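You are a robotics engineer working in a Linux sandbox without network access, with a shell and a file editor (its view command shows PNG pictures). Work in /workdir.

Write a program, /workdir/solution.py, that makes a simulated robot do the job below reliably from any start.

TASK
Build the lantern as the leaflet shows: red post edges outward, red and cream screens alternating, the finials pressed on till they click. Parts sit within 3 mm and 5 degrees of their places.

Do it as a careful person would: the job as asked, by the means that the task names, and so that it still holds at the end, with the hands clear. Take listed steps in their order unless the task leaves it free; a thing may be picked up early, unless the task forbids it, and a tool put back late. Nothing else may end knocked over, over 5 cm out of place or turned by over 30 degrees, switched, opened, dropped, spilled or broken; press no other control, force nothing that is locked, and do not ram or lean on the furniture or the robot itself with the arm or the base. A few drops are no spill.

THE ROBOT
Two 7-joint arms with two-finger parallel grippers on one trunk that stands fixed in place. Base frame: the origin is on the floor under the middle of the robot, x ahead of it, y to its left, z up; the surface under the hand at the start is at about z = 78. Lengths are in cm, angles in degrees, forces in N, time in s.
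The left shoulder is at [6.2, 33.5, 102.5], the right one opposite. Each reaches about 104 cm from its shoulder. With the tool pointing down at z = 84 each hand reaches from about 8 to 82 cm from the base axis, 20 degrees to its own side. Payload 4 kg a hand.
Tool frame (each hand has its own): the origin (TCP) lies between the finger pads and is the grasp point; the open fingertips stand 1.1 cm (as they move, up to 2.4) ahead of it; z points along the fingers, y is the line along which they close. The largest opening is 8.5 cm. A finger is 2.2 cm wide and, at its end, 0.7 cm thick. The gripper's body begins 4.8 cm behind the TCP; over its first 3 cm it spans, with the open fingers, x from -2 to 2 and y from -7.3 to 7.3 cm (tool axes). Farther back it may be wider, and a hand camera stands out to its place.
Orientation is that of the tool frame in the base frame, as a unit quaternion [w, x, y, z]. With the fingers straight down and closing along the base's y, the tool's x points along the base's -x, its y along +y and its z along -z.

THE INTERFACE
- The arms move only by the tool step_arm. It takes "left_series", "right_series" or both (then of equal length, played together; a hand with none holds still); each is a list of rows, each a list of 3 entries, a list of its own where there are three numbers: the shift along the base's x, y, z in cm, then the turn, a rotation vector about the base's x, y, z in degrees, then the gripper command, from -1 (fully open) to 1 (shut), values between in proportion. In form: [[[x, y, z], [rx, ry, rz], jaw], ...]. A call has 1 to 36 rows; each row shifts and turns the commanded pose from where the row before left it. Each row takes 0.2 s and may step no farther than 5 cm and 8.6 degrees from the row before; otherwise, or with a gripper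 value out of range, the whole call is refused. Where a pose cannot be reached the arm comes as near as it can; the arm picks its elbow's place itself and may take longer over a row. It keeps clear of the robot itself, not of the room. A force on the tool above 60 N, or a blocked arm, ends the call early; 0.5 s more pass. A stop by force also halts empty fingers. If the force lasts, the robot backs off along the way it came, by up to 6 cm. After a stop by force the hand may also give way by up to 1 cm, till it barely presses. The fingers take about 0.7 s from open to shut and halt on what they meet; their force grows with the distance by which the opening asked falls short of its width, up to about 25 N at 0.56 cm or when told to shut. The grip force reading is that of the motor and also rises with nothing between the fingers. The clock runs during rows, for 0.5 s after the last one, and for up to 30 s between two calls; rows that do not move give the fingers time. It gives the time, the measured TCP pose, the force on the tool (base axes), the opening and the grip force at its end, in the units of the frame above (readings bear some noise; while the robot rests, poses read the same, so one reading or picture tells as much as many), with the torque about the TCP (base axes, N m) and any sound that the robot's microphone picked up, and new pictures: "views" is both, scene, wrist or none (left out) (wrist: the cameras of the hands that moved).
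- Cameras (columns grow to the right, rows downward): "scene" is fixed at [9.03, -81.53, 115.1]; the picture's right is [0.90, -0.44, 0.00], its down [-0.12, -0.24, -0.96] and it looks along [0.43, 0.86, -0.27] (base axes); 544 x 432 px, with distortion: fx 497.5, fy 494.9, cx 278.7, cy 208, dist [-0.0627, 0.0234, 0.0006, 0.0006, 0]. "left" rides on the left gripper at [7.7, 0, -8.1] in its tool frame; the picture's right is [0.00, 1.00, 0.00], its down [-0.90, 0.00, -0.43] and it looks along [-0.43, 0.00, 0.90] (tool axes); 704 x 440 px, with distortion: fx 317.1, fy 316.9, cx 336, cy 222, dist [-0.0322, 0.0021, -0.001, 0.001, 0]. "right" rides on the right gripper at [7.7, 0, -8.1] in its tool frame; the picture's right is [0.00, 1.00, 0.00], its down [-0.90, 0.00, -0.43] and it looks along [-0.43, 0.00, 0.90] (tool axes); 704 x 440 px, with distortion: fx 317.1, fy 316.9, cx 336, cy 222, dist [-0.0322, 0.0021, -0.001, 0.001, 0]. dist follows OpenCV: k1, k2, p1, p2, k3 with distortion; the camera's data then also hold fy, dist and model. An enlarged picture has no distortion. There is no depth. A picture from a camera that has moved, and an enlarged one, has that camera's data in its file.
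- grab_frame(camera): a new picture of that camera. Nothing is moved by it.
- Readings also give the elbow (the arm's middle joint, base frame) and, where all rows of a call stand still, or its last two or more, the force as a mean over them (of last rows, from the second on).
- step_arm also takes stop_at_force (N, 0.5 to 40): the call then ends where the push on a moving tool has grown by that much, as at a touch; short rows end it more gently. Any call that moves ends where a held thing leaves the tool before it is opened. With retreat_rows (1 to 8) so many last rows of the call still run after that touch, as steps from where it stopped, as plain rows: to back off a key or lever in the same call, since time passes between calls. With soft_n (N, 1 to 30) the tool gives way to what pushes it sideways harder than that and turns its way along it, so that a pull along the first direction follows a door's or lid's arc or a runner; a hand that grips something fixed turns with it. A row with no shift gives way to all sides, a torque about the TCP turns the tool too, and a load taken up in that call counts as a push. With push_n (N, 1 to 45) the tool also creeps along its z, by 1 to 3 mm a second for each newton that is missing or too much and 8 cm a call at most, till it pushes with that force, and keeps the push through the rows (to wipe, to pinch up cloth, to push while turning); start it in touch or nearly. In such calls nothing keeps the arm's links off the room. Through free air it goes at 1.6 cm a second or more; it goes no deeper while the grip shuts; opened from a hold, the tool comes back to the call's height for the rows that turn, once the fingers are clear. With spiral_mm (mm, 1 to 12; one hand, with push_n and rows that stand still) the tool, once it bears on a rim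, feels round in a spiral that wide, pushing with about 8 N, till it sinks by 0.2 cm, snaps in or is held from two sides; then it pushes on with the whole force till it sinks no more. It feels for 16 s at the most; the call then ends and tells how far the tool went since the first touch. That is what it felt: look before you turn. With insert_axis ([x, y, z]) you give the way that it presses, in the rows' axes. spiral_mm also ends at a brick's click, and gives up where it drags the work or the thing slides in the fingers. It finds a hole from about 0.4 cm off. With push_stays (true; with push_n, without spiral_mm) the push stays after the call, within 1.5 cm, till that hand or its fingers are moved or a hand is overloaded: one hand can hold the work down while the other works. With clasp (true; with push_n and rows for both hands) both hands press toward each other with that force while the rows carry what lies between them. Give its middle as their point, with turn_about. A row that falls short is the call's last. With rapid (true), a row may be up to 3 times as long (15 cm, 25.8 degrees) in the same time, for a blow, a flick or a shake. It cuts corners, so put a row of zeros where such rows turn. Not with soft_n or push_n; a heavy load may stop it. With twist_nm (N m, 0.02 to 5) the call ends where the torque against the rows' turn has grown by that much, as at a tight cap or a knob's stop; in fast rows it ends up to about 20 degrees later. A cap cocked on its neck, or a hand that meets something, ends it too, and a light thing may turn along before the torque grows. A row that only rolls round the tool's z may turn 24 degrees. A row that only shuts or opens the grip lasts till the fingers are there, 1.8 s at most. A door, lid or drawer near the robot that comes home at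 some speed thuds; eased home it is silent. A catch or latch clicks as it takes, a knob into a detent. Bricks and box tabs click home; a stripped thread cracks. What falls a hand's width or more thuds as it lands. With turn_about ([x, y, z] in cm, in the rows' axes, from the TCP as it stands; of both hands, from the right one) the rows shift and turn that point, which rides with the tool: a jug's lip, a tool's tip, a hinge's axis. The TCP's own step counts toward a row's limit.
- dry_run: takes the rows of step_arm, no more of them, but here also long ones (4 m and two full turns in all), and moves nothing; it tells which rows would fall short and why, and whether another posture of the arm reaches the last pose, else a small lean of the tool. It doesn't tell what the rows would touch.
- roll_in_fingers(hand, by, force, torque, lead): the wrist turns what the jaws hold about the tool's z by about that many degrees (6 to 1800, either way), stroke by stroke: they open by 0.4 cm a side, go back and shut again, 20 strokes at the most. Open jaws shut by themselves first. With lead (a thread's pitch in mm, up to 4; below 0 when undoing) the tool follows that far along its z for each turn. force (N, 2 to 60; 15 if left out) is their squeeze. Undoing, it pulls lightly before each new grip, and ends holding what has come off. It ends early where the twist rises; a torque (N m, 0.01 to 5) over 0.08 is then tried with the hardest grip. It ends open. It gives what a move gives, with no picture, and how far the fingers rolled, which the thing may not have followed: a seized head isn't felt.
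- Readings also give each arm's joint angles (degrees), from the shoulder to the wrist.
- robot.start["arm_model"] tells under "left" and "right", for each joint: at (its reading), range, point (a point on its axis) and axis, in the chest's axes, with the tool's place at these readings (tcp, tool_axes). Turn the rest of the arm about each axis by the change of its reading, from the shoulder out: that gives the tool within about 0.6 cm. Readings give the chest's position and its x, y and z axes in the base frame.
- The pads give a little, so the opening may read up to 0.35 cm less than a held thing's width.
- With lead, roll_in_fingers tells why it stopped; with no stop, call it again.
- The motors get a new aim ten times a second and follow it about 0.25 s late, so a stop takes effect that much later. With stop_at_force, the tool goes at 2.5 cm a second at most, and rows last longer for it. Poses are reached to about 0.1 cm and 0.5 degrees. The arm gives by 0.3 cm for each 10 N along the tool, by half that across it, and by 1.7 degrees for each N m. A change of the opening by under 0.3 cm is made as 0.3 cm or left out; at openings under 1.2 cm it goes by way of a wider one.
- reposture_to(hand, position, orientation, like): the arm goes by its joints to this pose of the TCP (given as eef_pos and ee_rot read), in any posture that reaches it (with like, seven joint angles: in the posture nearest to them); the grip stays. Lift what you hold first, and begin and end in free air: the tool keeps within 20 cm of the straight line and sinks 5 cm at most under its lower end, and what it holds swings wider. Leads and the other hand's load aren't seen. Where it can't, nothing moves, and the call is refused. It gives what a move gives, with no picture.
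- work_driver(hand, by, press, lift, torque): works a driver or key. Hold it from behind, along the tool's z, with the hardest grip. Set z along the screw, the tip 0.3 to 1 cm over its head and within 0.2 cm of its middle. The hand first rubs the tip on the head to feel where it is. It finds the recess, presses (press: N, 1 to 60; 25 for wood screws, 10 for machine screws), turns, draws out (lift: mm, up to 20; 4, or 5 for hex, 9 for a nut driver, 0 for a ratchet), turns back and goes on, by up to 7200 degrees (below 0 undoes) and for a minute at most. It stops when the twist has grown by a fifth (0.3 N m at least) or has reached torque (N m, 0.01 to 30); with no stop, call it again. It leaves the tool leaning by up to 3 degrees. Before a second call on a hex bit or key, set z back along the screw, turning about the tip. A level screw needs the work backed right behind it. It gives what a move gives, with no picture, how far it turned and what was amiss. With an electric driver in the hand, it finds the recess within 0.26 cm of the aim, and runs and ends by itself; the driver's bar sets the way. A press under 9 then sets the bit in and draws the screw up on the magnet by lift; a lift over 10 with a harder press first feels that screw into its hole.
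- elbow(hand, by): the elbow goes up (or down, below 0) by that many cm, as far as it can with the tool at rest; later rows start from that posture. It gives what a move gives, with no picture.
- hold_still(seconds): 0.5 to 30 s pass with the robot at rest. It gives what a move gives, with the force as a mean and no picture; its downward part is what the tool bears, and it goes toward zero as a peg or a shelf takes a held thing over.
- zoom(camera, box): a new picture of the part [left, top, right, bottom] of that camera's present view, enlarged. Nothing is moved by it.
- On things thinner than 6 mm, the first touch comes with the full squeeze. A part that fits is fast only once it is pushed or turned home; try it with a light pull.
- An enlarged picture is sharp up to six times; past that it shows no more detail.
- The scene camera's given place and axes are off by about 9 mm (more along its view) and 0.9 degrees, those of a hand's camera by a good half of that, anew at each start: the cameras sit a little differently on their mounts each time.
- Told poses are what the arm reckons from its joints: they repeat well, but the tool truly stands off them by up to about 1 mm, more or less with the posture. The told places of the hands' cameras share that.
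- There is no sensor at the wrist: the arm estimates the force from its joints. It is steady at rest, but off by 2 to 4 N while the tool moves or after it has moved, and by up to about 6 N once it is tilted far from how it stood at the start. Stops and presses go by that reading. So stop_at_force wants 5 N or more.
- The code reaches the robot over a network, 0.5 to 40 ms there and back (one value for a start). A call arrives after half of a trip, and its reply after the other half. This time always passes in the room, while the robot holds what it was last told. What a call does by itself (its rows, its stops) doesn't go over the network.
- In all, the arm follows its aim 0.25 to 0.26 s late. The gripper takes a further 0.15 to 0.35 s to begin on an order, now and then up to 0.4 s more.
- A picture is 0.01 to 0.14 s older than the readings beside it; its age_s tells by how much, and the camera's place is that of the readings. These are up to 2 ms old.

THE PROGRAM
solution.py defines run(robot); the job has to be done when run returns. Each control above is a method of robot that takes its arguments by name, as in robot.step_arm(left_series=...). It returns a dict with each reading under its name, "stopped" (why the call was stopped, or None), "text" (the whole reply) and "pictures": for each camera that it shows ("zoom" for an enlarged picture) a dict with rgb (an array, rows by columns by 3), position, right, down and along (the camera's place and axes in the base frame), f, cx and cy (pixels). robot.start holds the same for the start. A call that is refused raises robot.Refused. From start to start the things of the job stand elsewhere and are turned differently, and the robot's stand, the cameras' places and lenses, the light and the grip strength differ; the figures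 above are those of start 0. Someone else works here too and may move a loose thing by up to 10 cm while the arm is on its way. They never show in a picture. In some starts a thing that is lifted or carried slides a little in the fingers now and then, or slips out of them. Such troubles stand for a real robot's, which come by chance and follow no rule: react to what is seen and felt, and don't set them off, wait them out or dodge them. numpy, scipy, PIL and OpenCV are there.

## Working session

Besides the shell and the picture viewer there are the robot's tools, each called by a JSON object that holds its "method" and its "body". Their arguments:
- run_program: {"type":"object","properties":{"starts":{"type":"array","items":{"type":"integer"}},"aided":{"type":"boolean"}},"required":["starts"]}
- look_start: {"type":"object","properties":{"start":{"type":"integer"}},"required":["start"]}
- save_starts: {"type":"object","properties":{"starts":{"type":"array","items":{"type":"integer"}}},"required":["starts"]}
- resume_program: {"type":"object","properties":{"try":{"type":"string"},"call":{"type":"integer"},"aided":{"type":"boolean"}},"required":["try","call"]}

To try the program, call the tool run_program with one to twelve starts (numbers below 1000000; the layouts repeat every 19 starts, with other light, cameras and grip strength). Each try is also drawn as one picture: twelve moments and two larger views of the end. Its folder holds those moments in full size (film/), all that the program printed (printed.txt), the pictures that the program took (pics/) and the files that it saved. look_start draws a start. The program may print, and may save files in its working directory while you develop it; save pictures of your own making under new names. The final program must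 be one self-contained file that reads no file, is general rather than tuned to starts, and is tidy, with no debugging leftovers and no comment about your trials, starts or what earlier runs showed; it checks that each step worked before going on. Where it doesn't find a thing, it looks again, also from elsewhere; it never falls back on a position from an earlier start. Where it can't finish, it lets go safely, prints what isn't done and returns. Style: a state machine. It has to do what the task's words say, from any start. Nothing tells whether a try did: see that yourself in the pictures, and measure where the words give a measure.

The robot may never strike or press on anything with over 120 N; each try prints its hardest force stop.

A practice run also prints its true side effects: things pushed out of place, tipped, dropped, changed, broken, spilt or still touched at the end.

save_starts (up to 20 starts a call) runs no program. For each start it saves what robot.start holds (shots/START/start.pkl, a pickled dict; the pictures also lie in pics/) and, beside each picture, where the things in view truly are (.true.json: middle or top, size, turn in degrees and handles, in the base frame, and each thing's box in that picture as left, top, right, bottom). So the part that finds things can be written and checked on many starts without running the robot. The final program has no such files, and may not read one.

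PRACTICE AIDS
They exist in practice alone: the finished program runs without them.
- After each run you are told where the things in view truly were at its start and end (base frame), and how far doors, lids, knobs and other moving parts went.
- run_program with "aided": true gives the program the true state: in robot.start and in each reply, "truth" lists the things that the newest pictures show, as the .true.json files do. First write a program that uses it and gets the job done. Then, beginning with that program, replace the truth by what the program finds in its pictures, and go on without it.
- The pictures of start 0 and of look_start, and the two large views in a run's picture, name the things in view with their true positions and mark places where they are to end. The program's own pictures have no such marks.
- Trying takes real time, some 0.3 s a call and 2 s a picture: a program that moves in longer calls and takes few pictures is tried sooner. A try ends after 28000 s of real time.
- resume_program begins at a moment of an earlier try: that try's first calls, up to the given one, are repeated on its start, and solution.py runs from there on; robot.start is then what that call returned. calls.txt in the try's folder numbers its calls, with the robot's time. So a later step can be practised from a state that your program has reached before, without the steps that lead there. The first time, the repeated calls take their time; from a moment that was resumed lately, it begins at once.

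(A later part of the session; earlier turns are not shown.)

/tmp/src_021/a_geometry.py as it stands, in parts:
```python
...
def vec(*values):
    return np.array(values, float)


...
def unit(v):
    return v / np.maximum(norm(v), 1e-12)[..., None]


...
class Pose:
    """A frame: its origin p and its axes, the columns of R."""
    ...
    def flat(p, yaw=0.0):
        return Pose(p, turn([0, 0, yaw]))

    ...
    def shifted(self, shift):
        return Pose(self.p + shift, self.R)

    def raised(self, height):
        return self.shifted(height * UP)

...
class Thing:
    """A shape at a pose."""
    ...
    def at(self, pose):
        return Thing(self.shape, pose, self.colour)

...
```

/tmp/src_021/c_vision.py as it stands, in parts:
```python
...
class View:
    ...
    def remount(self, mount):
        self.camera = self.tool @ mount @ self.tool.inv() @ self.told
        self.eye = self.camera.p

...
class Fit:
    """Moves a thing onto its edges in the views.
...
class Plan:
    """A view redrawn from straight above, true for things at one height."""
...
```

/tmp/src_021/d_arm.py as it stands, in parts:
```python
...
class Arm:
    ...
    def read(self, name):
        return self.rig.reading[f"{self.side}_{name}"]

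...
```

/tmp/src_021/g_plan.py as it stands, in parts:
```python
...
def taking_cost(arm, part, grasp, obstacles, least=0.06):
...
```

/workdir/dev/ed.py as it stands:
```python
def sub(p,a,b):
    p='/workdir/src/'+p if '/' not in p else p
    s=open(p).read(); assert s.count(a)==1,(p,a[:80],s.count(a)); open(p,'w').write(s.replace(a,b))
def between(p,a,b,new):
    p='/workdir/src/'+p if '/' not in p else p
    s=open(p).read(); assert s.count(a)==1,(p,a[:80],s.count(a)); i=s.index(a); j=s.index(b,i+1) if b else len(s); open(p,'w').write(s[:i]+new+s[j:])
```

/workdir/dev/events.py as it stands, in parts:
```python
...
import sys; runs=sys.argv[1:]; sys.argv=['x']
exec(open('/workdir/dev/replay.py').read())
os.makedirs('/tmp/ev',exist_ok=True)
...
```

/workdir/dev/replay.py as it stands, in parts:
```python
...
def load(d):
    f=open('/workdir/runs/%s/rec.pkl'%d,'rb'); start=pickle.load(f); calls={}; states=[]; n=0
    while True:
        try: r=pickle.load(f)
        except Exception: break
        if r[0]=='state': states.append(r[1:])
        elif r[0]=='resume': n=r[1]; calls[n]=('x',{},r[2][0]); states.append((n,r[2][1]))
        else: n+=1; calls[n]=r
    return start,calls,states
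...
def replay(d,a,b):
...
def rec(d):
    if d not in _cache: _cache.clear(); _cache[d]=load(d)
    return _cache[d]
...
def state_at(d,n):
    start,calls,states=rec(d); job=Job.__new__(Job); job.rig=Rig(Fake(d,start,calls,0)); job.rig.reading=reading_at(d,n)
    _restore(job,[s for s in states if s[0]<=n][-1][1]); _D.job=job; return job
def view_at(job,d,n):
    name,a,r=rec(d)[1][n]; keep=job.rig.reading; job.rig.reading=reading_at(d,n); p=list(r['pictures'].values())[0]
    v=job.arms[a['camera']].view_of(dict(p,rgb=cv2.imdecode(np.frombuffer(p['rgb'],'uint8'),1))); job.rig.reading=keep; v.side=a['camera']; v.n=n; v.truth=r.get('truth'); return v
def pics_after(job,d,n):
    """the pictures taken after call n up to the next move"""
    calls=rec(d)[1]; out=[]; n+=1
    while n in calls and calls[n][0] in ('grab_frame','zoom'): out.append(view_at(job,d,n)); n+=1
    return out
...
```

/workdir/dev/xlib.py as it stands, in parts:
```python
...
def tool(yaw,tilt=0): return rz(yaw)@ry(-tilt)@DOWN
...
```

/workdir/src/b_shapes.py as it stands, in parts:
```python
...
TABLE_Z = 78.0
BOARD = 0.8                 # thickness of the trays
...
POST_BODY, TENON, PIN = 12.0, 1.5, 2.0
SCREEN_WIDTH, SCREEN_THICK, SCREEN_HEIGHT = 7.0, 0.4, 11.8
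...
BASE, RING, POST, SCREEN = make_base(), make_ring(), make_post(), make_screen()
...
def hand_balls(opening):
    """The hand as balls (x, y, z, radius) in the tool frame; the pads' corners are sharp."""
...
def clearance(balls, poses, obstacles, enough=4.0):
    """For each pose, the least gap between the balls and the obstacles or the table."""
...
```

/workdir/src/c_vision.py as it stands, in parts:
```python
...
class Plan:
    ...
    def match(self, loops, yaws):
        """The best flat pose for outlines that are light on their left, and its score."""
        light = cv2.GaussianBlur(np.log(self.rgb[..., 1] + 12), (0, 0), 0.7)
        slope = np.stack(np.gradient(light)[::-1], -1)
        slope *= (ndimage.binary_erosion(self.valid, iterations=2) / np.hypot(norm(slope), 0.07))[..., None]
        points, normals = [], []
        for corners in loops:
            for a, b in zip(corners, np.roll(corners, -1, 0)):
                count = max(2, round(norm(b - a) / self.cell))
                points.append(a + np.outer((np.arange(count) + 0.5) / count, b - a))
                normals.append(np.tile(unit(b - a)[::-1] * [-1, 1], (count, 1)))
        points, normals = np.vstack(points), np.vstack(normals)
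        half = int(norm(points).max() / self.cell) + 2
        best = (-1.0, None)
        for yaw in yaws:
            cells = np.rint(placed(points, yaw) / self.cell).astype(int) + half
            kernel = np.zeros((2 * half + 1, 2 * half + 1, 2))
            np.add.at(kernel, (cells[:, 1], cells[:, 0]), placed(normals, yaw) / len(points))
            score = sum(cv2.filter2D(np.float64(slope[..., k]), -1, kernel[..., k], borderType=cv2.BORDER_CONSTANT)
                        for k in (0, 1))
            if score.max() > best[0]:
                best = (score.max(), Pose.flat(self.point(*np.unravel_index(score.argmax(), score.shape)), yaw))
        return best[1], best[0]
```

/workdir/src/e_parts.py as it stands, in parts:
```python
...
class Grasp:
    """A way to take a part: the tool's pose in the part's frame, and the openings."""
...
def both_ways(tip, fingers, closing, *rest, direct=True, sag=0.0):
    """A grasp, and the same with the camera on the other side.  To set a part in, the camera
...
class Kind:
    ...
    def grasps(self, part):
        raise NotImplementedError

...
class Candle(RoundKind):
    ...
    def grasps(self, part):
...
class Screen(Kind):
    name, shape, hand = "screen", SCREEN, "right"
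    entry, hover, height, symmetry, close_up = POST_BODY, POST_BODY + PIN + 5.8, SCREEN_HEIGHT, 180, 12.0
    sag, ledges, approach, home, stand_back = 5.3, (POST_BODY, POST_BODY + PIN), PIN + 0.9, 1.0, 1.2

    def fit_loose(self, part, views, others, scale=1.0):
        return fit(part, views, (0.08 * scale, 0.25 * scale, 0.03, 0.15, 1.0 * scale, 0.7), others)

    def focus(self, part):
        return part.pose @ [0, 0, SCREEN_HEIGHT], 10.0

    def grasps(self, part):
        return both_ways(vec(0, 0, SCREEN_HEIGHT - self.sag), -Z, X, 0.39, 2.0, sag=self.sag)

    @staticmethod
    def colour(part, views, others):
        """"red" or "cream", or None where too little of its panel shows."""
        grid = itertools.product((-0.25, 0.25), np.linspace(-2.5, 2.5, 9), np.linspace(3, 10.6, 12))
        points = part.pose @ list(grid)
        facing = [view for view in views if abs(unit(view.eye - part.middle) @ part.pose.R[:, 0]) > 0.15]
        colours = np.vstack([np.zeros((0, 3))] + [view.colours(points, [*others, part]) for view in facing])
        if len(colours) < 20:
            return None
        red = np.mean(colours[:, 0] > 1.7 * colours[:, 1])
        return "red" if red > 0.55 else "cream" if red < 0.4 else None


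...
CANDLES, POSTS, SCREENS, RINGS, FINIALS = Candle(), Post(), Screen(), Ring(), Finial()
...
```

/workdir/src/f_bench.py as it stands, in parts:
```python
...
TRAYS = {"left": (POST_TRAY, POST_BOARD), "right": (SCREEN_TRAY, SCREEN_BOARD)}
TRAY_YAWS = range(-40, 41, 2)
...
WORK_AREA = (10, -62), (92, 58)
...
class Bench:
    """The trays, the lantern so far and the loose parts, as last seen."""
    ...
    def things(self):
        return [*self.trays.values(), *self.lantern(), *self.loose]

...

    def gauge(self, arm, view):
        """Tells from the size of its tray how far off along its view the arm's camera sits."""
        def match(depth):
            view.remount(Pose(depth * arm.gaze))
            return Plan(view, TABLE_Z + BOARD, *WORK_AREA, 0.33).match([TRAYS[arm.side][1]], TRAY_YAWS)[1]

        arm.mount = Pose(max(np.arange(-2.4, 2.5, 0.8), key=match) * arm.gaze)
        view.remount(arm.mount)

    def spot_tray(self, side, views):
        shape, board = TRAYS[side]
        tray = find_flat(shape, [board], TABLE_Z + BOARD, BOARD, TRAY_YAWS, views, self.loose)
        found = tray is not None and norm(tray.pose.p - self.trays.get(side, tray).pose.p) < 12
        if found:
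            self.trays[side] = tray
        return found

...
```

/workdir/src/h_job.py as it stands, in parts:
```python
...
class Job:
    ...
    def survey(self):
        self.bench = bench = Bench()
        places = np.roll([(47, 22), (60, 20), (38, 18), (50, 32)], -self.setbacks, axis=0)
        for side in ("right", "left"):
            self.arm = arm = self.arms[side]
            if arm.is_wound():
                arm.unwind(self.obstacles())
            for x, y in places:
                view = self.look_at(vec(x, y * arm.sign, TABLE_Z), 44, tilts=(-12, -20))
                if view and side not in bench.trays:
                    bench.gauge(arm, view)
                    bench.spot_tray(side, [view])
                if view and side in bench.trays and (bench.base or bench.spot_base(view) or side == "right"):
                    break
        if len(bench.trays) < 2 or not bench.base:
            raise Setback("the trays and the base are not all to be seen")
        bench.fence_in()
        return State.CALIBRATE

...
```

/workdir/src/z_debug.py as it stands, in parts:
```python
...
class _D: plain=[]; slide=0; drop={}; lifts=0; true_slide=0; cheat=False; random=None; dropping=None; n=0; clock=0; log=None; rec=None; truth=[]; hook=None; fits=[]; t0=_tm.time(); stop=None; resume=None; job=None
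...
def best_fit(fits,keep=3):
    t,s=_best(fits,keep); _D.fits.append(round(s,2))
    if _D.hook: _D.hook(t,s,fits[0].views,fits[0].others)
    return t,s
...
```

```bash
cd /workdir && python3 - <<'EOF'
exec(open('/workdir/dev/ed.py').read())
sub('e_parts.py',"    sag, ledges, approach, home, stand_back = 5.3, (POST_BODY, POST_BODY + PIN), PIN + 0.9, 1.0, 1.2\n","    sag, gate, approach, home, stand_back = 5.3, 6.0, PIN + 0.9, 1.0, 1.2\n    ledges = (POST_BODY, POST_BODY + PIN)\n")
EOF
cat > /tmp/v9.py <<'EOF'
import sys; B=sys.argv[1:]; sys.argv=['x']
exec(open('/workdir/dev/replay.py').read())
import time
for d in sorted(os.listdir('/workdir/runs'))[::-1]:
  if d[:3] in('021','019') and int(d.split('start')[1])%2==int(B[0]):
    start,calls,states=rec(d); job=state_at(d,states[0][0]); true={s:a.mount@a.lens-a.lens for s,a in job.arms.items()}; out=''
    for side in ('right','left'):
        n=min(k for k in calls if calls[k][0]=='grab_frame' and calls[k][1]['camera']==side); arm=job.arms[side]
        v=view_at(job,d,n); b=Bench(); t0=time.time(); b.gauge(arm,v); t=time.time()-t0; ok=b.spot_tray(side,[v])
        out+=' | %s cal %5.2f gauge %5.2f %s %s %.1fs'%(side,true[side]@arm.gaze,arm.mount.p@arm.gaze,ok,_D.fits,t)
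    job=state_at(d,states[0][0]); b=job.bench
    for kind in (POSTS,SCREENS):
        arm=job.arms[kind.hand]; ob=b.things()+b.fences
        out+=' | %s'%[round(min(taking_cost(arm,p,g,[o for o in ob if o is not p]) for g in kind.grasps(p)),1) for p in b.loose if p.shape is kind.shape]
    print(d,out.replace('np.float64','').replace('(','').replace(')',''))
EOF
(python3 /tmp/v9.py 0 & python3 /tmp/v9.py 1; wait) | sort
```

```text
019_start11  | right cal  0.46 gauge  0.00 True [0.77] 3.1s | left cal  0.16 gauge  1.60 False [0.6] 2.6s | [0.0, 0.0, 0.0, 0.0, 0.0, 0.0] | [0.5, 0.5, 100.7, 100.6, 0.5, 0.6]
019_start12  | right cal  0.06 gauge -0.80 True [0.78] 5.4s | left cal -0.25 gauge  0.80 True [0.89] 4.7s | [0.0, 0.0, 0.0, 0.0, 0.0, 0.0] | [0.6, 0.6, 0.6, 100.6, 0.6, 0.6]
019_start16  | right cal -0.40 gauge -0.80 True [0.74] 4.9s | left cal  0.37 gauge  1.60 True [0.68] 4.1s | [0.0, 0.0, 0.0, 0.0, 0.0, 0.0] | [100.7, 0.5, 100.6, 100.6, 100.6, 0.6]
019_start17  | right cal  0.68 gauge  0.00 True [0.7] 3.1s | left cal -0.35 gauge  0.80 True [0.7] 2.5s | [0.0, 0.0, 0.0, 0.0, 0.0, 0.0] | [0.5, 0.6, 100.7, 100.6, 100.6, 100.7]
019_start20  | right cal  0.80 gauge  0.80 True [0.88] 5.1s | left cal -0.53 gauge  1.60 False [0.57] 4.3s | [0.0, 0.0, 0.0, 0.0, 0.0, 0.0] | [100.6, 100.7, 100.7, 100.7, 0.5, 100.7]
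019_start21  | right cal  0.80 gauge  0.80 True [0.8] 5.0s | left cal  0.78 gauge  2.40 True [0.64] 5.0s | [0.0, 0.0, 0.0, 0.0, 0.0, 0.0] | [0.6, 0.5, 100.6, 100.6, 100.7, 100.6]
019_start22  | right cal -0.78 gauge -1.60 True [0.76] 4.5s | left cal  0.58 gauge  2.40 False [0.57] 4.6s | [0.0, 0.0, 0.0, 0.0, 0.0, 0.0] | [0.6, 0.5, 100.6, 0.6, 0.6, 0.5]
019_start23  | right cal  0.58 gauge  0.00 True [0.81] 4.8s | left cal -1.31 gauge  0.00 True [0.69] 4.7s | [0.0, 0.0, 0.0, 0.0, 0.0, 0.0] | [0.6, 0.6, 100.7, 100.6, 100.6, 100.7]
019_start24  | right cal  0.67 gauge  0.00 False [0.57] 4.3s | left cal -0.61 gauge  0.80 False [0.59] 4.4s | [0.0, 0.0, 0.0, 0.0, 0.0, 0.0] | [100.6, 0.6, 0.6, 0.6, 100.6, 100.6]
019_start25  | right cal -0.02 gauge  0.80 True [0.74] 4.9s | left cal -0.69 gauge  0.80 True [0.71] 5.0s | [0.0, 0.0, 0.0, 0.0, 0.0, 0.0] | [100.7, 100.7, 100.8, 100.8, 100.6, 0.4]
021_start12  | right cal  0.07 gauge -0.80 True [0.78] 5.4s | left cal -0.27 gauge  0.80 True [0.9] 4.2s | [0.0, 0.0, 0.0, 0.0, 0.0, 0.0] | [0.5, 100.6, 100.6, 100.7, 100.7, 100.7]
021_start17  | right cal  0.68 gauge  0.00 True [0.8] 4.5s | left cal -0.36 gauge  1.60 False [0.55] 4.5s | [0.0, 0.0, 0.0, 0.0, 0.0, 0.0] | [0.5, 0.5, 100.7, 100.6, 100.6, 100.6]
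021_start21  | right cal  0.80 gauge  0.80 True [0.8] 4.5s | left cal  0.78 gauge  2.40 True [0.68] 4.3s | [0.0, 0.0, 0.0, 0.0, 0.0, 0.0] | [0.5, 0.5, 100.6, 0.6, 100.7, 100.6]
021_start22  | right cal -0.76 gauge -0.80 True [0.77] 4.2s | left cal  0.59 gauge  2.40 False [0.59] 4.7s | [0.0, 0.0, 0.0, 0.0, 0.0, 0.0] | [0.5, 0.4, 100.6, 0.6, 100.6, 0.6]
021_start23  | right cal  0.58 gauge  0.00 True [0.8] 5.1s | left cal -0.35 gauge  0.00 False [0.59] 4.1s | [] | [0.6, 0.6, 100.6, 100.6, 100.6, 100.7]
021_start25  | right cal -0.55 gauge  0.80 True [0.76] 4.2s | left cal -0.69 gauge  0.80 True [0.71] 4.3s | [0.0, 0.0, 0.0, 0.0, 0.0, 0.0] | []
021_start26  | right cal -0.28 gauge -0.80 True [0.82] 5.5s | left cal  0.42 gauge  1.60 True [0.92] 4.9s | [0.0, 0.0, 0.0, 0.0, 0.0, 0.0] | [0.5, 100.6, 100.7, 100.6, 100.6, 0.6]
021_start27  | right cal  0.07 gauge  0.80 True [0.68] 5.8s | left cal -0.53 gauge  0.80 True [0.63] 4.2s | [0.0, 0.0, 0.0, 0.0, 0.0, 0.0] | [100.6, 0.4, 100.7, 100.7, 100.7, 100.7]
021_start28  | right cal  0.27 gauge  0.00 True [0.67] 4.9s | left cal -0.33 gauge  0.80 True [0.64] 4.4s | [0.0, 0.0, 0.0, 0.0, 0.0, 0.0] | [100.7, 0.5, 100.7, 100.6, 100.6, 100.7]
021_start29  | right cal  0.15 gauge  0.00 True [0.78] 5.2s | left cal  0.84 gauge  2.40 True [0.7] 4.9s | [0.0, 0.0, 0.0, 0.7, 0.4, 0.2] | [0.5, 100.6, 100.8, 100.9, 101.3, 101.4]
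```

```bash
cd /workdir && cat > /tmp/v10.py <<'EOF'
import sys; sys.argv=['x']
exec(open('/workdir/dev/vl.py').read())
others=[Thing(SCREEN,Pose([x,0,78.8])) for x in (-4.5,4.5)]
for spare in (2.0,1.6,1.2,0.9):
    print(spare,[ '%.1f:%.2f'%(sag,clearance(hand_balls(.39+spare),[Pose([0,0,78.8])@Grasp(vec(0,0,SCREEN_HEIGHT-sag),-Z,X,.39,spare).tool],others)[0]) for sag in (3.4,4,4.4,4.7,5,5.3,5.6)])
EOF
python3 /tmp/v10.py; ls runs/021_start27/pics | sed -n '150,175p' | tr '\n' ' '; ls runs/021_start27/film
```

```text
2.0 ['3.4:1.22', '4.0:0.89', '4.4:0.76', '4.7:0.51', '5.0:0.27', '5.3:0.07', '5.6:-0.08']
1.6 ['3.4:1.36', '4.0:1.07', '4.4:0.80', '4.7:0.56', '5.0:0.35', '5.3:0.17', '5.6:0.05']
1.2 ['3.4:1.52', '4.0:1.19', '4.4:0.86', '4.7:0.64', '5.0:0.44', '5.3:0.28', '5.6:0.18']
0.9 ['3.4:1.65', '4.0:1.23', '4.4:0.91', '4.7:0.70', '5.0:0.52', '5.3:0.37', '5.6:0.29']
254_right.png 255_zoom.json 255_zoom.png 263_right.json 263_right.png 264_zoom.json 264_zoom.png 265_left.json 265_left.png 266_zoom.json 266_zoom.png 271_right.json 271_right.png 276_right.json 276_right.png 279_right.json 279_right.png 280_zoom.json 280_zoom.png 288_right.json 288_right.png 289_zoom.json 289_zoom.png 290_zoom.json 290_zoom.png 295_right.json 00_0s.png
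01_40s.png
02_72s.png
03_117s.png
04_162s.png
05_229s.png
06_284s.png
07_399s.png
08_550s.png
09_718s.png
10_797s.png
11_895s.png
```

```bash
cd /workdir && cat > /tmp/e4.py <<'EOF'
exec(open('/workdir/dev/ed.py').read())
between('f_bench.py','    def gauge(','    def spot_tray(','''    def gauge(self, arm, view):
        """Finds the arm's tray, and from its size how far off along its view the camera sits."""
        shape, board = TRAYS[arm.side]
        pose = Plan(view, TABLE_Z + BOARD, *WORK_AREA, 0.33).match([board], TRAY_YAWS)[0].raised(-BOARD)
        sight, gaze = unit(pose.p - view.eye), view.tool.R @ arm.gaze
        tray, score = best_fit([Fit(Thing(shape, pose.shifted(depth * sight)), [view], (0.7, 0.7, 0.4, 0.3, 0.3, 1.5))
                                for depth in np.arange(-2.1, 2.2, 0.6)], 4)
        if score > 0.62:
            depth = (TABLE_Z - tray.pose.p[2]) / gaze[2]
            arm.mount = arm.mount.shifted(depth * arm.gaze)
            view.remount(arm.mount)
            self.trays[arm.side] = tray.at(Pose.flat(tray.pose.p + depth * gaze, tray.pose.yaw))

''')
sub('h_job.py','''                    bench.gauge(arm, view)
                    bench.spot_tray(side, [view])
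''','''                    bench.gauge(arm, view)
''')
sub('e_parts.py',"sag, gate, approach, home, stand_back = 5.3, 6.0,","sag, gate, approach, home, stand_back = 5.0, 5.7,")
sub('e_parts.py',"POST_BODY + PIN + 5.8, SCREEN_HEIGHT","POST_BODY + PIN + 5.5, SCREEN_HEIGHT")
sub('e_parts.py',"        return both_ways(vec(0, 0, SCREEN_HEIGHT - self.sag), -Z, X, 0.39, 2.0, sag=self.sag)\n",
"""        return [grasp for sag in (self.sag, self.sag - 1.2)
                for grasp in both_ways(vec(0, 0, SCREEN_HEIGHT - sag), -Z, X, 0.39, 1.3, 2 * (self.sag - sag), sag=sag)]
""")
EOF
python3 /tmp/e4.py; sed -i 's/b.gauge(arm,v); t=time.time()-t0; ok=b.spot_tray(side,\[v\])/arm.mount=Pose(); v.remount(arm.mount); b.gauge(arm,v); t=time.time()-t0; ok=side in b.trays and (b.trays[side].pose.p-job.bench.trays[side].pose.p)[:2]/' /tmp/v9.py;  (python3 /tmp/v9.py 0 & python3 /tmp/v9.py 1; wait) | sort
```

```text
019_start11  | right cal  0.46 gauge -1.37 [-0.82 -0.11] [0.81] 0.5s | left cal  0.16 gauge  0.28 [-0.14  0.14] [0.92] 0.4s | [0.0, 0.0, 0.0, 0.0, 0.0, 0.0] | [0.0, 0.0, 0.0, 0.0, 0.0, 0.0]
019_start12  | right cal  0.06 gauge  0.01 [-0.06 -0.59] [0.81] 0.7s | left cal -0.25 gauge -0.17 [ 0.44 -1.03] [0.9] 0.8s | [0.0, 0.0, 0.0, 0.0, 0.0, 0.0] | [0.0, 0.0, 0.0, 0.0, 0.0, 0.0]
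019_start16  | right cal -0.40 gauge -0.35 [-0.6   0.11] [0.83] 0.9s | left cal  0.37 gauge  0.49 [-0.04  0.11] [0.89] 0.9s | [0.0, 0.0, 0.0, 0.0, 0.0, 0.0] | [0.0, 0.0, 0.0, 0.0, 0.0, 0.0]
019_start17  | right cal  0.68 gauge -1.66 [-1.11 -0.2 ] [0.8] 1.0s | left cal -0.35 gauge -0.15 [-0.12  0.72] [0.91] 0.5s | [0.0, 0.0, 0.0, 0.0, 0.0, 0.0] | [0.0, 0.0, 0.0, 0.0, 0.0, 0.0]
019_start20  | right cal  0.80 gauge  0.81 [0.14 0.19] [0.87] 0.8s | left cal -0.53 gauge -0.35 [0.1  0.04] [0.88] 0.7s | [0.0, 0.0, 0.0, 0.0, 0.0, 0.0] | [0.0, 0.0, 0.0, 0.0, 0.0, 0.0]
019_start21  | right cal  0.80 gauge  1.00 [ 0.72 -0.06] [0.81] 0.9s | left cal  0.78 gauge  0.96 [0.12 0.45] [0.88] 0.8s | [0.0, 0.0, 0.0, 0.0, 0.0, 0.0] | [0.0, 0.0, 0.0, 0.0, 0.0, 0.0]
019_start22  | right cal -0.78 gauge -0.58 [-0.17  0.66] [0.79] 0.8s | left cal  0.58 gauge  0.87 [0.28 0.16] [0.92] 1.1s | [0.0, 0.0, 0.0, 0.0, 0.0, 0.0] | [0.0, 0.0, 0.0, 0.0, 0.0, 0.0]
019_start23  | right cal  0.58 gauge  0.68 [ 0.56 -0.09] [0.81] 0.8s | left cal -1.31 gauge -1.16 [ 0.58 -0.32] [0.87] 0.8s | [0.0, 0.0, 0.0, 0.0, 0.0, 0.0] | [0.0, 0.0, 0.0, 0.0, 0.0, 0.0]
019_start24  | right cal  0.67 gauge -2.24 [-1.67  0.6 ] [0.69] 0.7s | left cal -0.61 gauge -0.41 [-0.14  0.27] [0.9] 0.8s | [0.0, 0.0, 0.0, 0.0, 0.0, 0.0] | [0.0, 0.0, 0.0, 0.0, 0.0, 0.0]
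019_start25  | right cal -0.02 gauge  1.23 [-0.09  0.93] [0.71] 1.2s | left cal -0.69 gauge -0.62 [ 0.04 -0.19] [0.82] 1.0s | [0.0, 0.0, 0.0, 0.0, 0.0, 0.0] | [0.0, 0.0, 0.0, 0.0, 0.0, 0.0]
021_start12  | right cal  0.07 gauge  0.01 [-0.08 -0.59] [0.81] 0.9s | left cal -0.27 gauge -0.23 [ 0.42 -1.04] [0.9] 0.9s | [0.0, 0.0, 0.0, 0.0, 0.0, 0.0] | [0.0, 0.0, 0.0, 0.0, 0.0, 0.0]
021_start17  | right cal  0.68 gauge -1.41 [-1.07 -0.21] [0.74] 0.9s | left cal -0.36 gauge -0.14 [-0.12  0.77] [0.91] 0.6s | [0.0, 0.0, 0.0, 0.0, 0.0, 0.0] | [0.0, 0.0, 0.0, 0.0, 0.0, 0.0]
021_start21  | right cal  0.80 gauge  1.00 [ 0.7  -0.05] [0.81] 0.9s | left cal  0.78 gauge  0.99 [0.13 0.46] [0.89] 0.7s | [0.0, 0.0, 0.0, 0.0, 0.0, 0.0] | [0.0, 0.0, 0.0, 0.0, 0.0, 0.0]
021_start22  | right cal -0.76 gauge -0.64 [-0.15  0.64] [0.77] 1.0s | left cal  0.59 gauge  0.84 [0.26 0.2 ] [0.93] 0.8s | [0.0, 0.0, 0.0, 0.0, 0.0, 0.0] | [0.0, 0.0, 0.0, 0.0, 0.0, 0.0]
021_start23  | right cal  0.58 gauge  0.74 [ 0.59 -0.09] [0.8] 0.8s | left cal -0.35 gauge -1.17 [-0.87 -0.45] [0.88] 0.9s | [] | [0.0, 0.0, 0.0, 0.0, 0.0, 0.0]
021_start25  | right cal -0.55 gauge  1.15 [0.09 1.5 ] [0.76] 0.8s | left cal -0.69 gauge -0.78 [-0.02 -0.23] [0.84] 0.7s | [0.0, 0.0, 0.0, 0.0, 0.0, 0.0] | []
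021_start26  | right cal -0.28 gauge -0.27 [0.06 0.17] [0.83] 0.9s | left cal  0.42 gauge  0.45 [-0.01 -0.54] [0.92] 0.8s | [0.0, 0.0, 0.0, 0.0, 0.0, 0.0] | [0.0, 0.0, 0.0, 0.0, 0.0, 0.0]
021_start27  | right cal  0.07 gauge  0.24 [-0.31 -0.42] [0.68] 0.8s | left cal -0.53 gauge -0.57 [ 0.03 -0.38] [0.91] 0.9s | [0.0, 0.0, 0.0, 0.0, 0.0, 0.0] | [0.0, 0.0, 0.0, 0.0, 0.0, 0.0]
021_start28  | right cal  0.27 gauge  0.65 [ 0.02 -0.63] [0.83] 1.2s | left cal -0.33 gauge -0.44 [-0.31 -0.66] [0.87] 0.8s | [0.0, 0.0, 0.0, 0.0, 0.0, 0.0] | [0.0, 0.0, 0.0, 0.0, 0.0, 0.0]
021_start29  | right cal  0.15 gauge -0.05 [-0.22  0.02] [0.76] 0.8s | left cal  0.84 gauge  1.24 [ 0.4  -0.32] [0.93] 1.1s | [0.0, 0.0, 0.0, 0.7, 0.4, 0.2] | [0.0, 0.0, 0.2, 0.3, 0.7, 0.7]
```

```bash
cd /workdir; ls; wc -l src/*.py; cat /tmp/v9.py
```

```text
dev
pics
runs
shots
solution.py
src
start0
truth_all.txt
   312 src/a_geometry.py
   175 src/b_shapes.py
   381 src/c_vision.py
   390 src/d_arm.py
   263 src/e_parts.py
   311 src/f_bench.py
   111 src/g_plan.py
   492 src/h_job.py
   138 src/z_debug.py
  2573 total
import sys; B=sys.argv[1:]; sys.argv=['x']
exec(open('/workdir/dev/replay.py').read())
import time
for d in sorted(os.listdir('/workdir/runs'))[::-1]:
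  if d[:3] in('021','019') and int(d.split('start')[1])%2==int(B[0]):
    start,calls,states=rec(d); job=state_at(d,states[0][0]); true={s:a.mount@a.lens-a.lens for s,a in job.arms.items()}; out=''
    for side in ('right','left'):
        n=min(k for k in calls if calls[k][0]=='grab_frame' and calls[k][1]['camera']==side); arm=job.arms[side]
        v=view_at(job,d,n); b=Bench(); t0=time.time(); arm.mount=Pose(); v.remount(arm.mount); b.gauge(arm,v); t=time.time()-t0; ok=side in b.trays and (b.trays[side].pose.p-job.bench.trays[side].pose.p)[:2]
        out+=' | %s cal %5.2f gauge %5.2f %s %s %.1fs'%(side,true[side]@arm.gaze,arm.mount.p@arm.gaze,ok,_D.fits,t)
    job=state_at(d,states[0][0]); b=job.bench
    for kind in (POSTS,SCREENS):
        arm=job.arms[kind.hand]; ob=b.things()+b.fences
        out+=' | %s'%[round(min(taking_cost(arm,p,g,[o for o in ob if o is not p]) for g in kind.grasps(p)),1) for p in b.loose if p.shape is kind.shape]
    print(d,out.replace('np.float64','').replace('(','').replace(')',''))
```

```bash
cd /workdir; cat src/f_bench.py
```

```text
# ------------------------------------------------------------------ what stands on the table

SOCKETS = [placed(rectangle(-0.55, 0.55, -0.45, 0.45), 60 * k, (SOCKET_RADIUS, 0))[::-1] for k in range(6)]
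BASE_LOOPS = [polygon(9.7), polygon(2.12, 12)[::-1], *SOCKETS]
RING_LOOPS = [polygon(9.8), polygon(5.73, 6, 30)[::-1], *SOCKETS]
TRAYS = {"left": (POST_TRAY, POST_BOARD), "right": (SCREEN_TRAY, SCREEN_BOARD)}
TRAY_YAWS = range(-40, 41, 2)
BARE_WOOD = {"left": ((-18, -7), (-12, -7), (-15, 1), (-15, 7)), "right": ((-6, -8.5), (-6, 8.5), (8, -8.5), (8, 8.5))}
WORK_AREA = (10, -62), (92, 58)


def ramp(value, zero, one):
    return np.clip((value - zero) / (one - zero), 0, 1)


def tint(rgb, wood):
    """How much lighter, redder and yellower than the trays' wood."""
    ratio = np.log((rgb + 6) / (wood + 6))
    return ratio[..., 1], ratio[..., 0] - ratio[..., 1], ratio[..., 1] - ratio[..., 2]


def patch(centre, radius, height):
    return np.array([[centre[0] + x, centre[1] + y, height]
                     for x, y in itertools.product(np.linspace(-radius, radius, 7), repeat=2)])


def find_flat(shape, loops, height, rise, yaws, views, others=()):
    """A thing whose outline lies at that height, rise over its origin; None if not seen."""
    matches = [Plan(view, height, *WORK_AREA, 0.33, others).match(loops, yaws) for view in views]
    fits = [Fit(Thing(shape, pose.raised(-rise)), views, (0.5, 0.5, 0.3, 0.4, 0.4, 2), others)
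            for pose, score in matches if score > 0.25]
    thing, score = best_fit(fits) if fits else (None, 0)
    return thing.at(Pose.flat([*thing.pose.p[:2], height - rise], thing.pose.yaw)) if score > 0.6 else None


class Bench:
    """The trays, the lantern so far and the loose parts, as last seen."""

    def __init__(self):
        self.trays = {}
        self.base = None
        self.loose = []
        self.steps = leaflet()
        self.fences = []

    @property
    def seats(self):
        return [seat for step in self.steps for seat in step]

    def seated(self, seat):
        return Thing(seat.kind.shape, self.base.pose @ seat.pose, seat.colour)

    def lantern(self):
        return [self.base] + [self.seated(seat) for seat in self.seats if seat.filled] if self.base else []

    def finished(self, place):
        """The trays and the whole lantern, its base at that pose."""
        parts = [Thing(seat.kind.shape, place @ seat.pose) for seat in self.seats if seat.kind is not CANDLES]
        return [*self.trays.values(), Thing(BASE, place), *parts]

    def top(self):
        """How high the lantern stands over its base."""
        return max([0] + [seat.pose.p[2] + seat.kind.height for seat in self.seats if seat.filled])

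    def things(self):
        return [*self.trays.values(), *self.lantern(), *self.loose]

    def parts(self, kind, colour=None):
        return [part for part in self.loose if part.shape is kind.shape and part.colour == colour]

    def lacks(self, kind):
        """How many parts of that kind are still needed and not known."""
        needed = sum(seat.kind is kind and not seat.filled for seat in self.seats)
        return needed - sum(part.shape is kind.shape for part in self.loose)

    def floor_at(self, point):
        """The height of the table, tray or base under the point."""
        heights = [TABLE_Z]
        for thing in [*self.trays.values(), *self.lantern()[:1]]:
            local = thing.pose.inv() @ point
            heights += [thing.pose.p[2] + prism.high for prism in thing.shape.prisms
                        if np.ptp(prism.plan, axis=0).min() > 3 and prism.distance(np.r_[local[:2], prism.low + 0.1]) < 0]
        return max(heights)

    def fence_in(self):
        """Keeps the hands high beside the trays and behind the base, where other things stand."""
        left, right = self.trays["left"].pose, self.trays["right"].pose
        self.fences = [Thing(Shape().solid(rectangle(-25, 40, 21, 60), 0, 11), left),
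                       Thing(Shape().solid(rectangle(-20, 40, -60, -13), 0, 8), right)]
        behind = max(self.base.pose.p[0] + 13, (left @ [7.5, -11, 0])[0])
        sides = (right @ [24, 15, 0])[1], (left @ [6.5, -5, 0])[1]
        stand = Shape()
        for distance, height in ((0, 6), (4, 13), (9, 26)):
            stand.solid(rectangle(behind + distance, behind + 35, *sides), 0, height)
        self.fences.append(Thing(stand, Pose([0, 0, TABLE_Z])))

    def rack(self, kind):
        """The parts of that kind, where their tray would hold them."""
        if kind is POSTS:
            tray, places = "left", [Pose.flat([x, y, RACK_TOP], -90) for x, y in RACK_PLACES]
        else:
            tray, places = "right", [Pose([x, y, BOARD]) for x, y in SLOT_PLACES]
        return [Thing(kind.shape, self.trays[tray].pose @ place) for place in places]

    def is_new(self, part):
        return all(other.shape is not part.shape or norm(other.middle - part.middle) > 1.5
                   for other in self.things())

    def calibrate(self, arm, kind, views):
        """Measures the arm's camera on its tray or the ring, then notes what the tray holds."""
        racked = self.parts(kind)
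        if len(views) < 3:
            raise Setback(f"the {arm.side} camera can't be brought round its tray")
        ring = kind is SCREENS and find_flat(RING, RING_LOOPS, TABLE_Z + RING_REST + RING_THICK, RING_THICK,
                                             range(0, 60, 3), views, racked)
        for _ in range(2):
            target, arm.mount = measure_mount(ring or self.trays[arm.side], views, racked, arm.mount)
            if ring:
                ring = target
                self.loose = [ring] + racked
            self.spot_tray(arm.side, views)
        tray = self.trays[arm.side]
        bare = tray.pose @ np.vstack([patch(place, 2, BOARD) for place in BARE_WOOD[arm.side]])
        arm.wood = np.median(np.vstack([view.colours(bare, self.loose) for view in views]), axis=0)
        self.loose = [part for part in self.loose if part not in racked]
        self.spot_racked(kind, views)
        if self.lacks(kind) > 3:
            raise Setback(f"the {arm.side} camera's pictures do not agree with its tray")

    def gauge(self, arm, view):
        """Finds the arm's tray, and from its size how far off along its view the camera sits."""
        shape, board = TRAYS[arm.side]
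        pose = Plan(view, TABLE_Z + BOARD, *WORK_AREA, 0.33).match([board], TRAY_YAWS)[0].raised(-BOARD)
        sight, gaze = unit(pose.p - view.eye), view.tool.R @ arm.gaze
        tray, score = best_fit([Fit(Thing(shape, pose.shifted(depth * sight)), [view], (0.7, 0.7, 0.4, 0.3, 0.3, 1.5))
                                for depth in np.arange(-2.1, 2.2, 0.6)], 4)
        if score > 0.62:
            depth = (TABLE_Z - tray.pose.p[2]) / gaze[2]
            arm.mount = arm.mount.shifted(depth * arm.gaze)
            view.remount(arm.mount)
            self.trays[arm.side] = tray.at(Pose.flat(tray.pose.p + depth * gaze, tray.pose.yaw))

    def spot_tray(self, side, views):
        shape, board = TRAYS[side]
        tray = find_flat(shape, [board], TABLE_Z + BOARD, BOARD, TRAY_YAWS, views, self.loose)
        found = tray is not None and norm(tray.pose.p - self.trays.get(side, tray).pose.p) < 12
        if found:
            self.trays[side] = tray
        return found

    def spot(self, kind, arm):
        """Notes the loose parts of that kind in the arm's newest picture."""
        if isinstance(kind, RoundKind):
            self.spot_round(kind, arm)
        elif kind is RINGS:
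            self.spot_ring(arm.latest)
        else:
            self.spot_tray(kind.hand, [arm.latest])
            self.spot_racked(kind, [arm.latest])

    def spot_racked(self, kind, views):
        """Notes the posts or screens that stand in their tray."""
        places = [part for part in self.rack(kind) if self.is_new(part)]
        for place in places:
            others = self.things() + [other for other in places if other is not place]
            others = [other for other in others if norm(other.pose.p - place.pose.p) > 1]
            part, score = kind.fit_loose(place, views, others)
            if kind is SCREENS:
                part.colour = kind.colour(part, views, others)
            if score > kind.least_agreement and (part.colour or kind is POSTS):
                self.loose.append(part)

    def spot_ring(self, view):
        others = [thing for thing in self.things() if thing.shape is not SCREEN_TRAY]
        finds = []
        for rest in (RING_REST, BOARD, 0):
            ring = find_flat(RING, RING_LOOPS, TABLE_Z + rest + RING_THICK, RING_THICK, range(0, 60, 3), [view], others)
            if ring:
                finds.append(RINGS.fit_loose(ring, [view], others))
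        if finds:
            self.loose.append(max(finds, key=lambda each: each[1])[0])

    def likeness(self, kind, view, wood, middle, span, fineness):
        """A plan round the middle, and how much each cell of it looks like that kind of part."""
        low, high = np.maximum(middle[:2] - span, WORK_AREA[0]), np.minimum(middle[:2] + span, WORK_AREA[1])
        others = [thing for thing in self.things() if thing.shape not in (POST_TRAY, SCREEN_TRAY, BASE)]
        plan = Plan(view, TABLE_Z + BOARD / 2 + kind.radius, low, high, kind.radius / fineness, others)
        if kind is FINIALS:
            plan.valid &= ~plan.behind(self.base)
        likeness = np.float32(kind.likeness(*tint(plan.rgb, wood)) * plan.valid)
        disc = cv2.getStructuringElement(cv2.MORPH_ELLIPSE, (int(0.7 * fineness) | 1,) * 2)
        return plan, cv2.morphologyEx(likeness, cv2.MORPH_CLOSE, disc)

    def spot_round(self, kind, arm):
        """Notes the candle or the finials in the arm's newest picture: blobs of the right
        colour and size, each then tried in an enlarged picture, standing and lying."""
        view = arm.latest
        plan, likeness = self.likeness(kind, view, arm.wood, view.eye, 30, 6)
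        blobs = cv2.GaussianBlur(likeness, (0, 0), 3.5) - cv2.GaussianBlur(likeness, (0, 0), 11)
        peaks = np.argwhere((blobs == ndimage.maximum_filter(blobs, 9)) & (blobs > 0.2))
        for peak in sorted(peaks, key=lambda at: -blobs[tuple(at)])[:len(self.parts(kind)) + self.lacks(kind) + 3]:
            point = plan.point(*peak)
            known = any(thing.hides(point[None], view.eye, 0.1)[0] for thing in self.parts(kind) + self.fences)
            if self.lacks(kind) > 0 and not known:
                part = self.identify(kind, arm.zoom(point, kind.close_up), arm.wood, point)
                if part and self.is_new(part):
                    self.loose.append(part)

    def identify(self, kind, view, wood, point):
        """The round part that shows on the sight line through the point, or None."""
        plan, likeness = self.likeness(kind, view, wood, point, 4 * kind.radius, 12)
        others, guesses, finds = self.things(), [], []
        floors = (TABLE_Z, TABLE_Z + BOARD, TABLE_Z + RACK_TOP, TABLE_Z + BASE_HEIGHT)
        for floor, direction in itertools.product(floors, (None, *range(0, 360, 15))):
            centre = at_height(view.eye, point, floor + (kind.waist if direction is None else kind.radius))
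            if any(abs(self.floor_at(centre + kind.radius * heading(yaw)) - floor) < 0.06 for yaw in range(0, 360, 60)):
                part, overlap = plan.overlap(kind.resting(centre, direction), likeness, 10)
                centre = part.pose @ [0, 0, kind.waist]
                free = all(other.distance(centre) > 0.6 * kind.radius for other in others if other.shape is POST)
                if free and abs(self.floor_at(centre) - floor) < 0.06:
                    guesses.append((overlap, part))
        while guesses and len(finds) < 4:
            guess = max(guesses, key=lambda each: (not each[1].lying, each[0]))[1]
            guesses = [each for each in guesses if angle_between(each[1].pose.axis, guess.pose.axis) > 40]
            finds.append(self.match_round(kind, guess, view, plan, likeness))
        match, part = max(finds, key=lambda each: each[0], default=(0, None))
        return part if match > kind.least_match else None

    def match_round(self, kind, guess, view, plan, likeness):
        """Fits a round part; gives how well its edges, its colour and its flame bear it out."""
        others = self.things()
        part, score = kind.fit_loose(guess, [view], others, 0.8)
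        flame = agreement(Thing(FLAME, part.pose), [view], [*others, part]) if kind is CANDLES else 0
        return score + plan.overlap(part, likeness, 1)[1] + flame / 2, part

    def confirm(self, part, views, wood):
        """Sees whether a loose part is still there; gives it as it now shows, or forgets it."""
        kind = KIND_OF[part.shape]
        self.loose.remove(part)
        if isinstance(kind, RoundKind):
            plan, likeness = self.likeness(kind, views[-1], wood, part.middle, 4 * kind.radius, 12)
            match, part = self.match_round(kind, part, views[-1], plan, likeness)
            there = match > kind.least_match - 0.1
        else:
            part, score = kind.fit_loose(part, views, self.things())
            there = score > kind.least_agreement
        if there:
            self.loose.append(part)
        return part if there else None

    def frame(self):
        """The lantern as one thing.  The screens have play, so they only hide."""
        shape = Shape().add(BASE, Pose())
        for seat in self.seats:
            if seat.filled:
                shape.add(seat.kind.shape, seat.pose, seat.kind in (POSTS, RINGS, FINIALS))
        return Thing(shape, self.base.pose)

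    def set_base(self, pose):
        """Notes the base's pose; of its six like turns, the one nearest to the last."""
        last = self.base.pose.yaw if self.base else 0
        self.base = Thing(BASE, Pose.flat([*pose.p[:2], TABLE_Z + BASE_HEIGHT], last + wrap(pose.yaw - last, 60)))

    def refit_base(self, views, others=(), least=0.5):
        """Fits the lantern as it stands; tells whether it was about where it was thought to be."""
        frame, others = self.frame(), [*others, *self.loose]
        found, score = fit(frame, views, (0.15, 0.15, 0.04, 0.05, 0.05, 0.8), others)
        if score < 0.62:
            fits = [Fit(frame.at(frame.pose.spun(yaw)), views, (0.5, 0.5, 0.04, 0.05, 0.05, 1.5), others)
                    for yaw in (0, -3, 3)]
            moved, better = best_fit(fits, 2)
            found, score = (moved, better) if better > score + 0.03 else (found, score)
        if score > least:
            self.set_base(found.pose)
        return score > least

    def spot_base(self, view, others=()):
        """Finds the base afresh, with whatever stands on it."""
        others, trays = [*others, *self.loose], list(self.trays.values())
        if self.base:
            fits = [Fit(each, [view], (0.4, 0.4, 0.04, 0.05, 0.05, 1.8), others) for each in sweep(self.frame(), view, trays)]
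            found, score = best_fit(fits) if fits else (None, 0)
            if score > 0.5:
                self.set_base(found.pose)
                return True
        found = find_flat(BASE, BASE_LOOPS, TABLE_Z + BASE_HEIGHT, 0, range(0, 60, 3), [view], others)
        if found and all(tray.distance(found.pose.p) > 7 for tray in trays):
            self.set_base(found.pose)
            return True
        return False

    def pinned(self, seat, views, others):
        """A finial's seat, centred on the pin as it shows: first with the hole round it, then by itself."""
        pose, others = self.seated(seat).pose, [*others, self.seated(self.steps[-2][0])]
        post, away = pose.raised(-POST_BODY - RING_THICK), unit((pose.p - views[-1].eye) * [1, 1, 0])
        guess = best_fit([Fit(Thing(PIN_IN_HOLE, post.shifted(step * away)), views[-1:], (0.1, 0.1, 0.01, 0, 0, 0), others[:-1])
                          for step in (0, -0.2, 0.2, -0.4, 0.4)], 5)[0]
        pin, score = fit(Thing(POST_PIN, guess.pose), views[-1:], (0.05, 0.05, 0.02, 0, 0, 0), others)
        return Pose([*pin.pose.p[:2], pose.p[2]], pose.R) if score > 0.5 else pose

    def is_seated(self, seat, views):
        """Whether the part shows in its seat; one that is hidden is taken on trust."""
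        part = self.seated(seat)
        others = [thing for thing in self.things() if thing.shape is not part.shape
                  or norm(thing.pose.p - part.pose.p) > 0.1]
        if not traces_of(part, views, others, 0):
            return seat.filled
        found, score = fit(part, views, (0.1, 0.1, 0.15, 0.5, 0.5, 1), others, Pose(part.middle, part.pose.R))
        return score > 0.4 and norm(found.middle - part.middle) < 0.35
```

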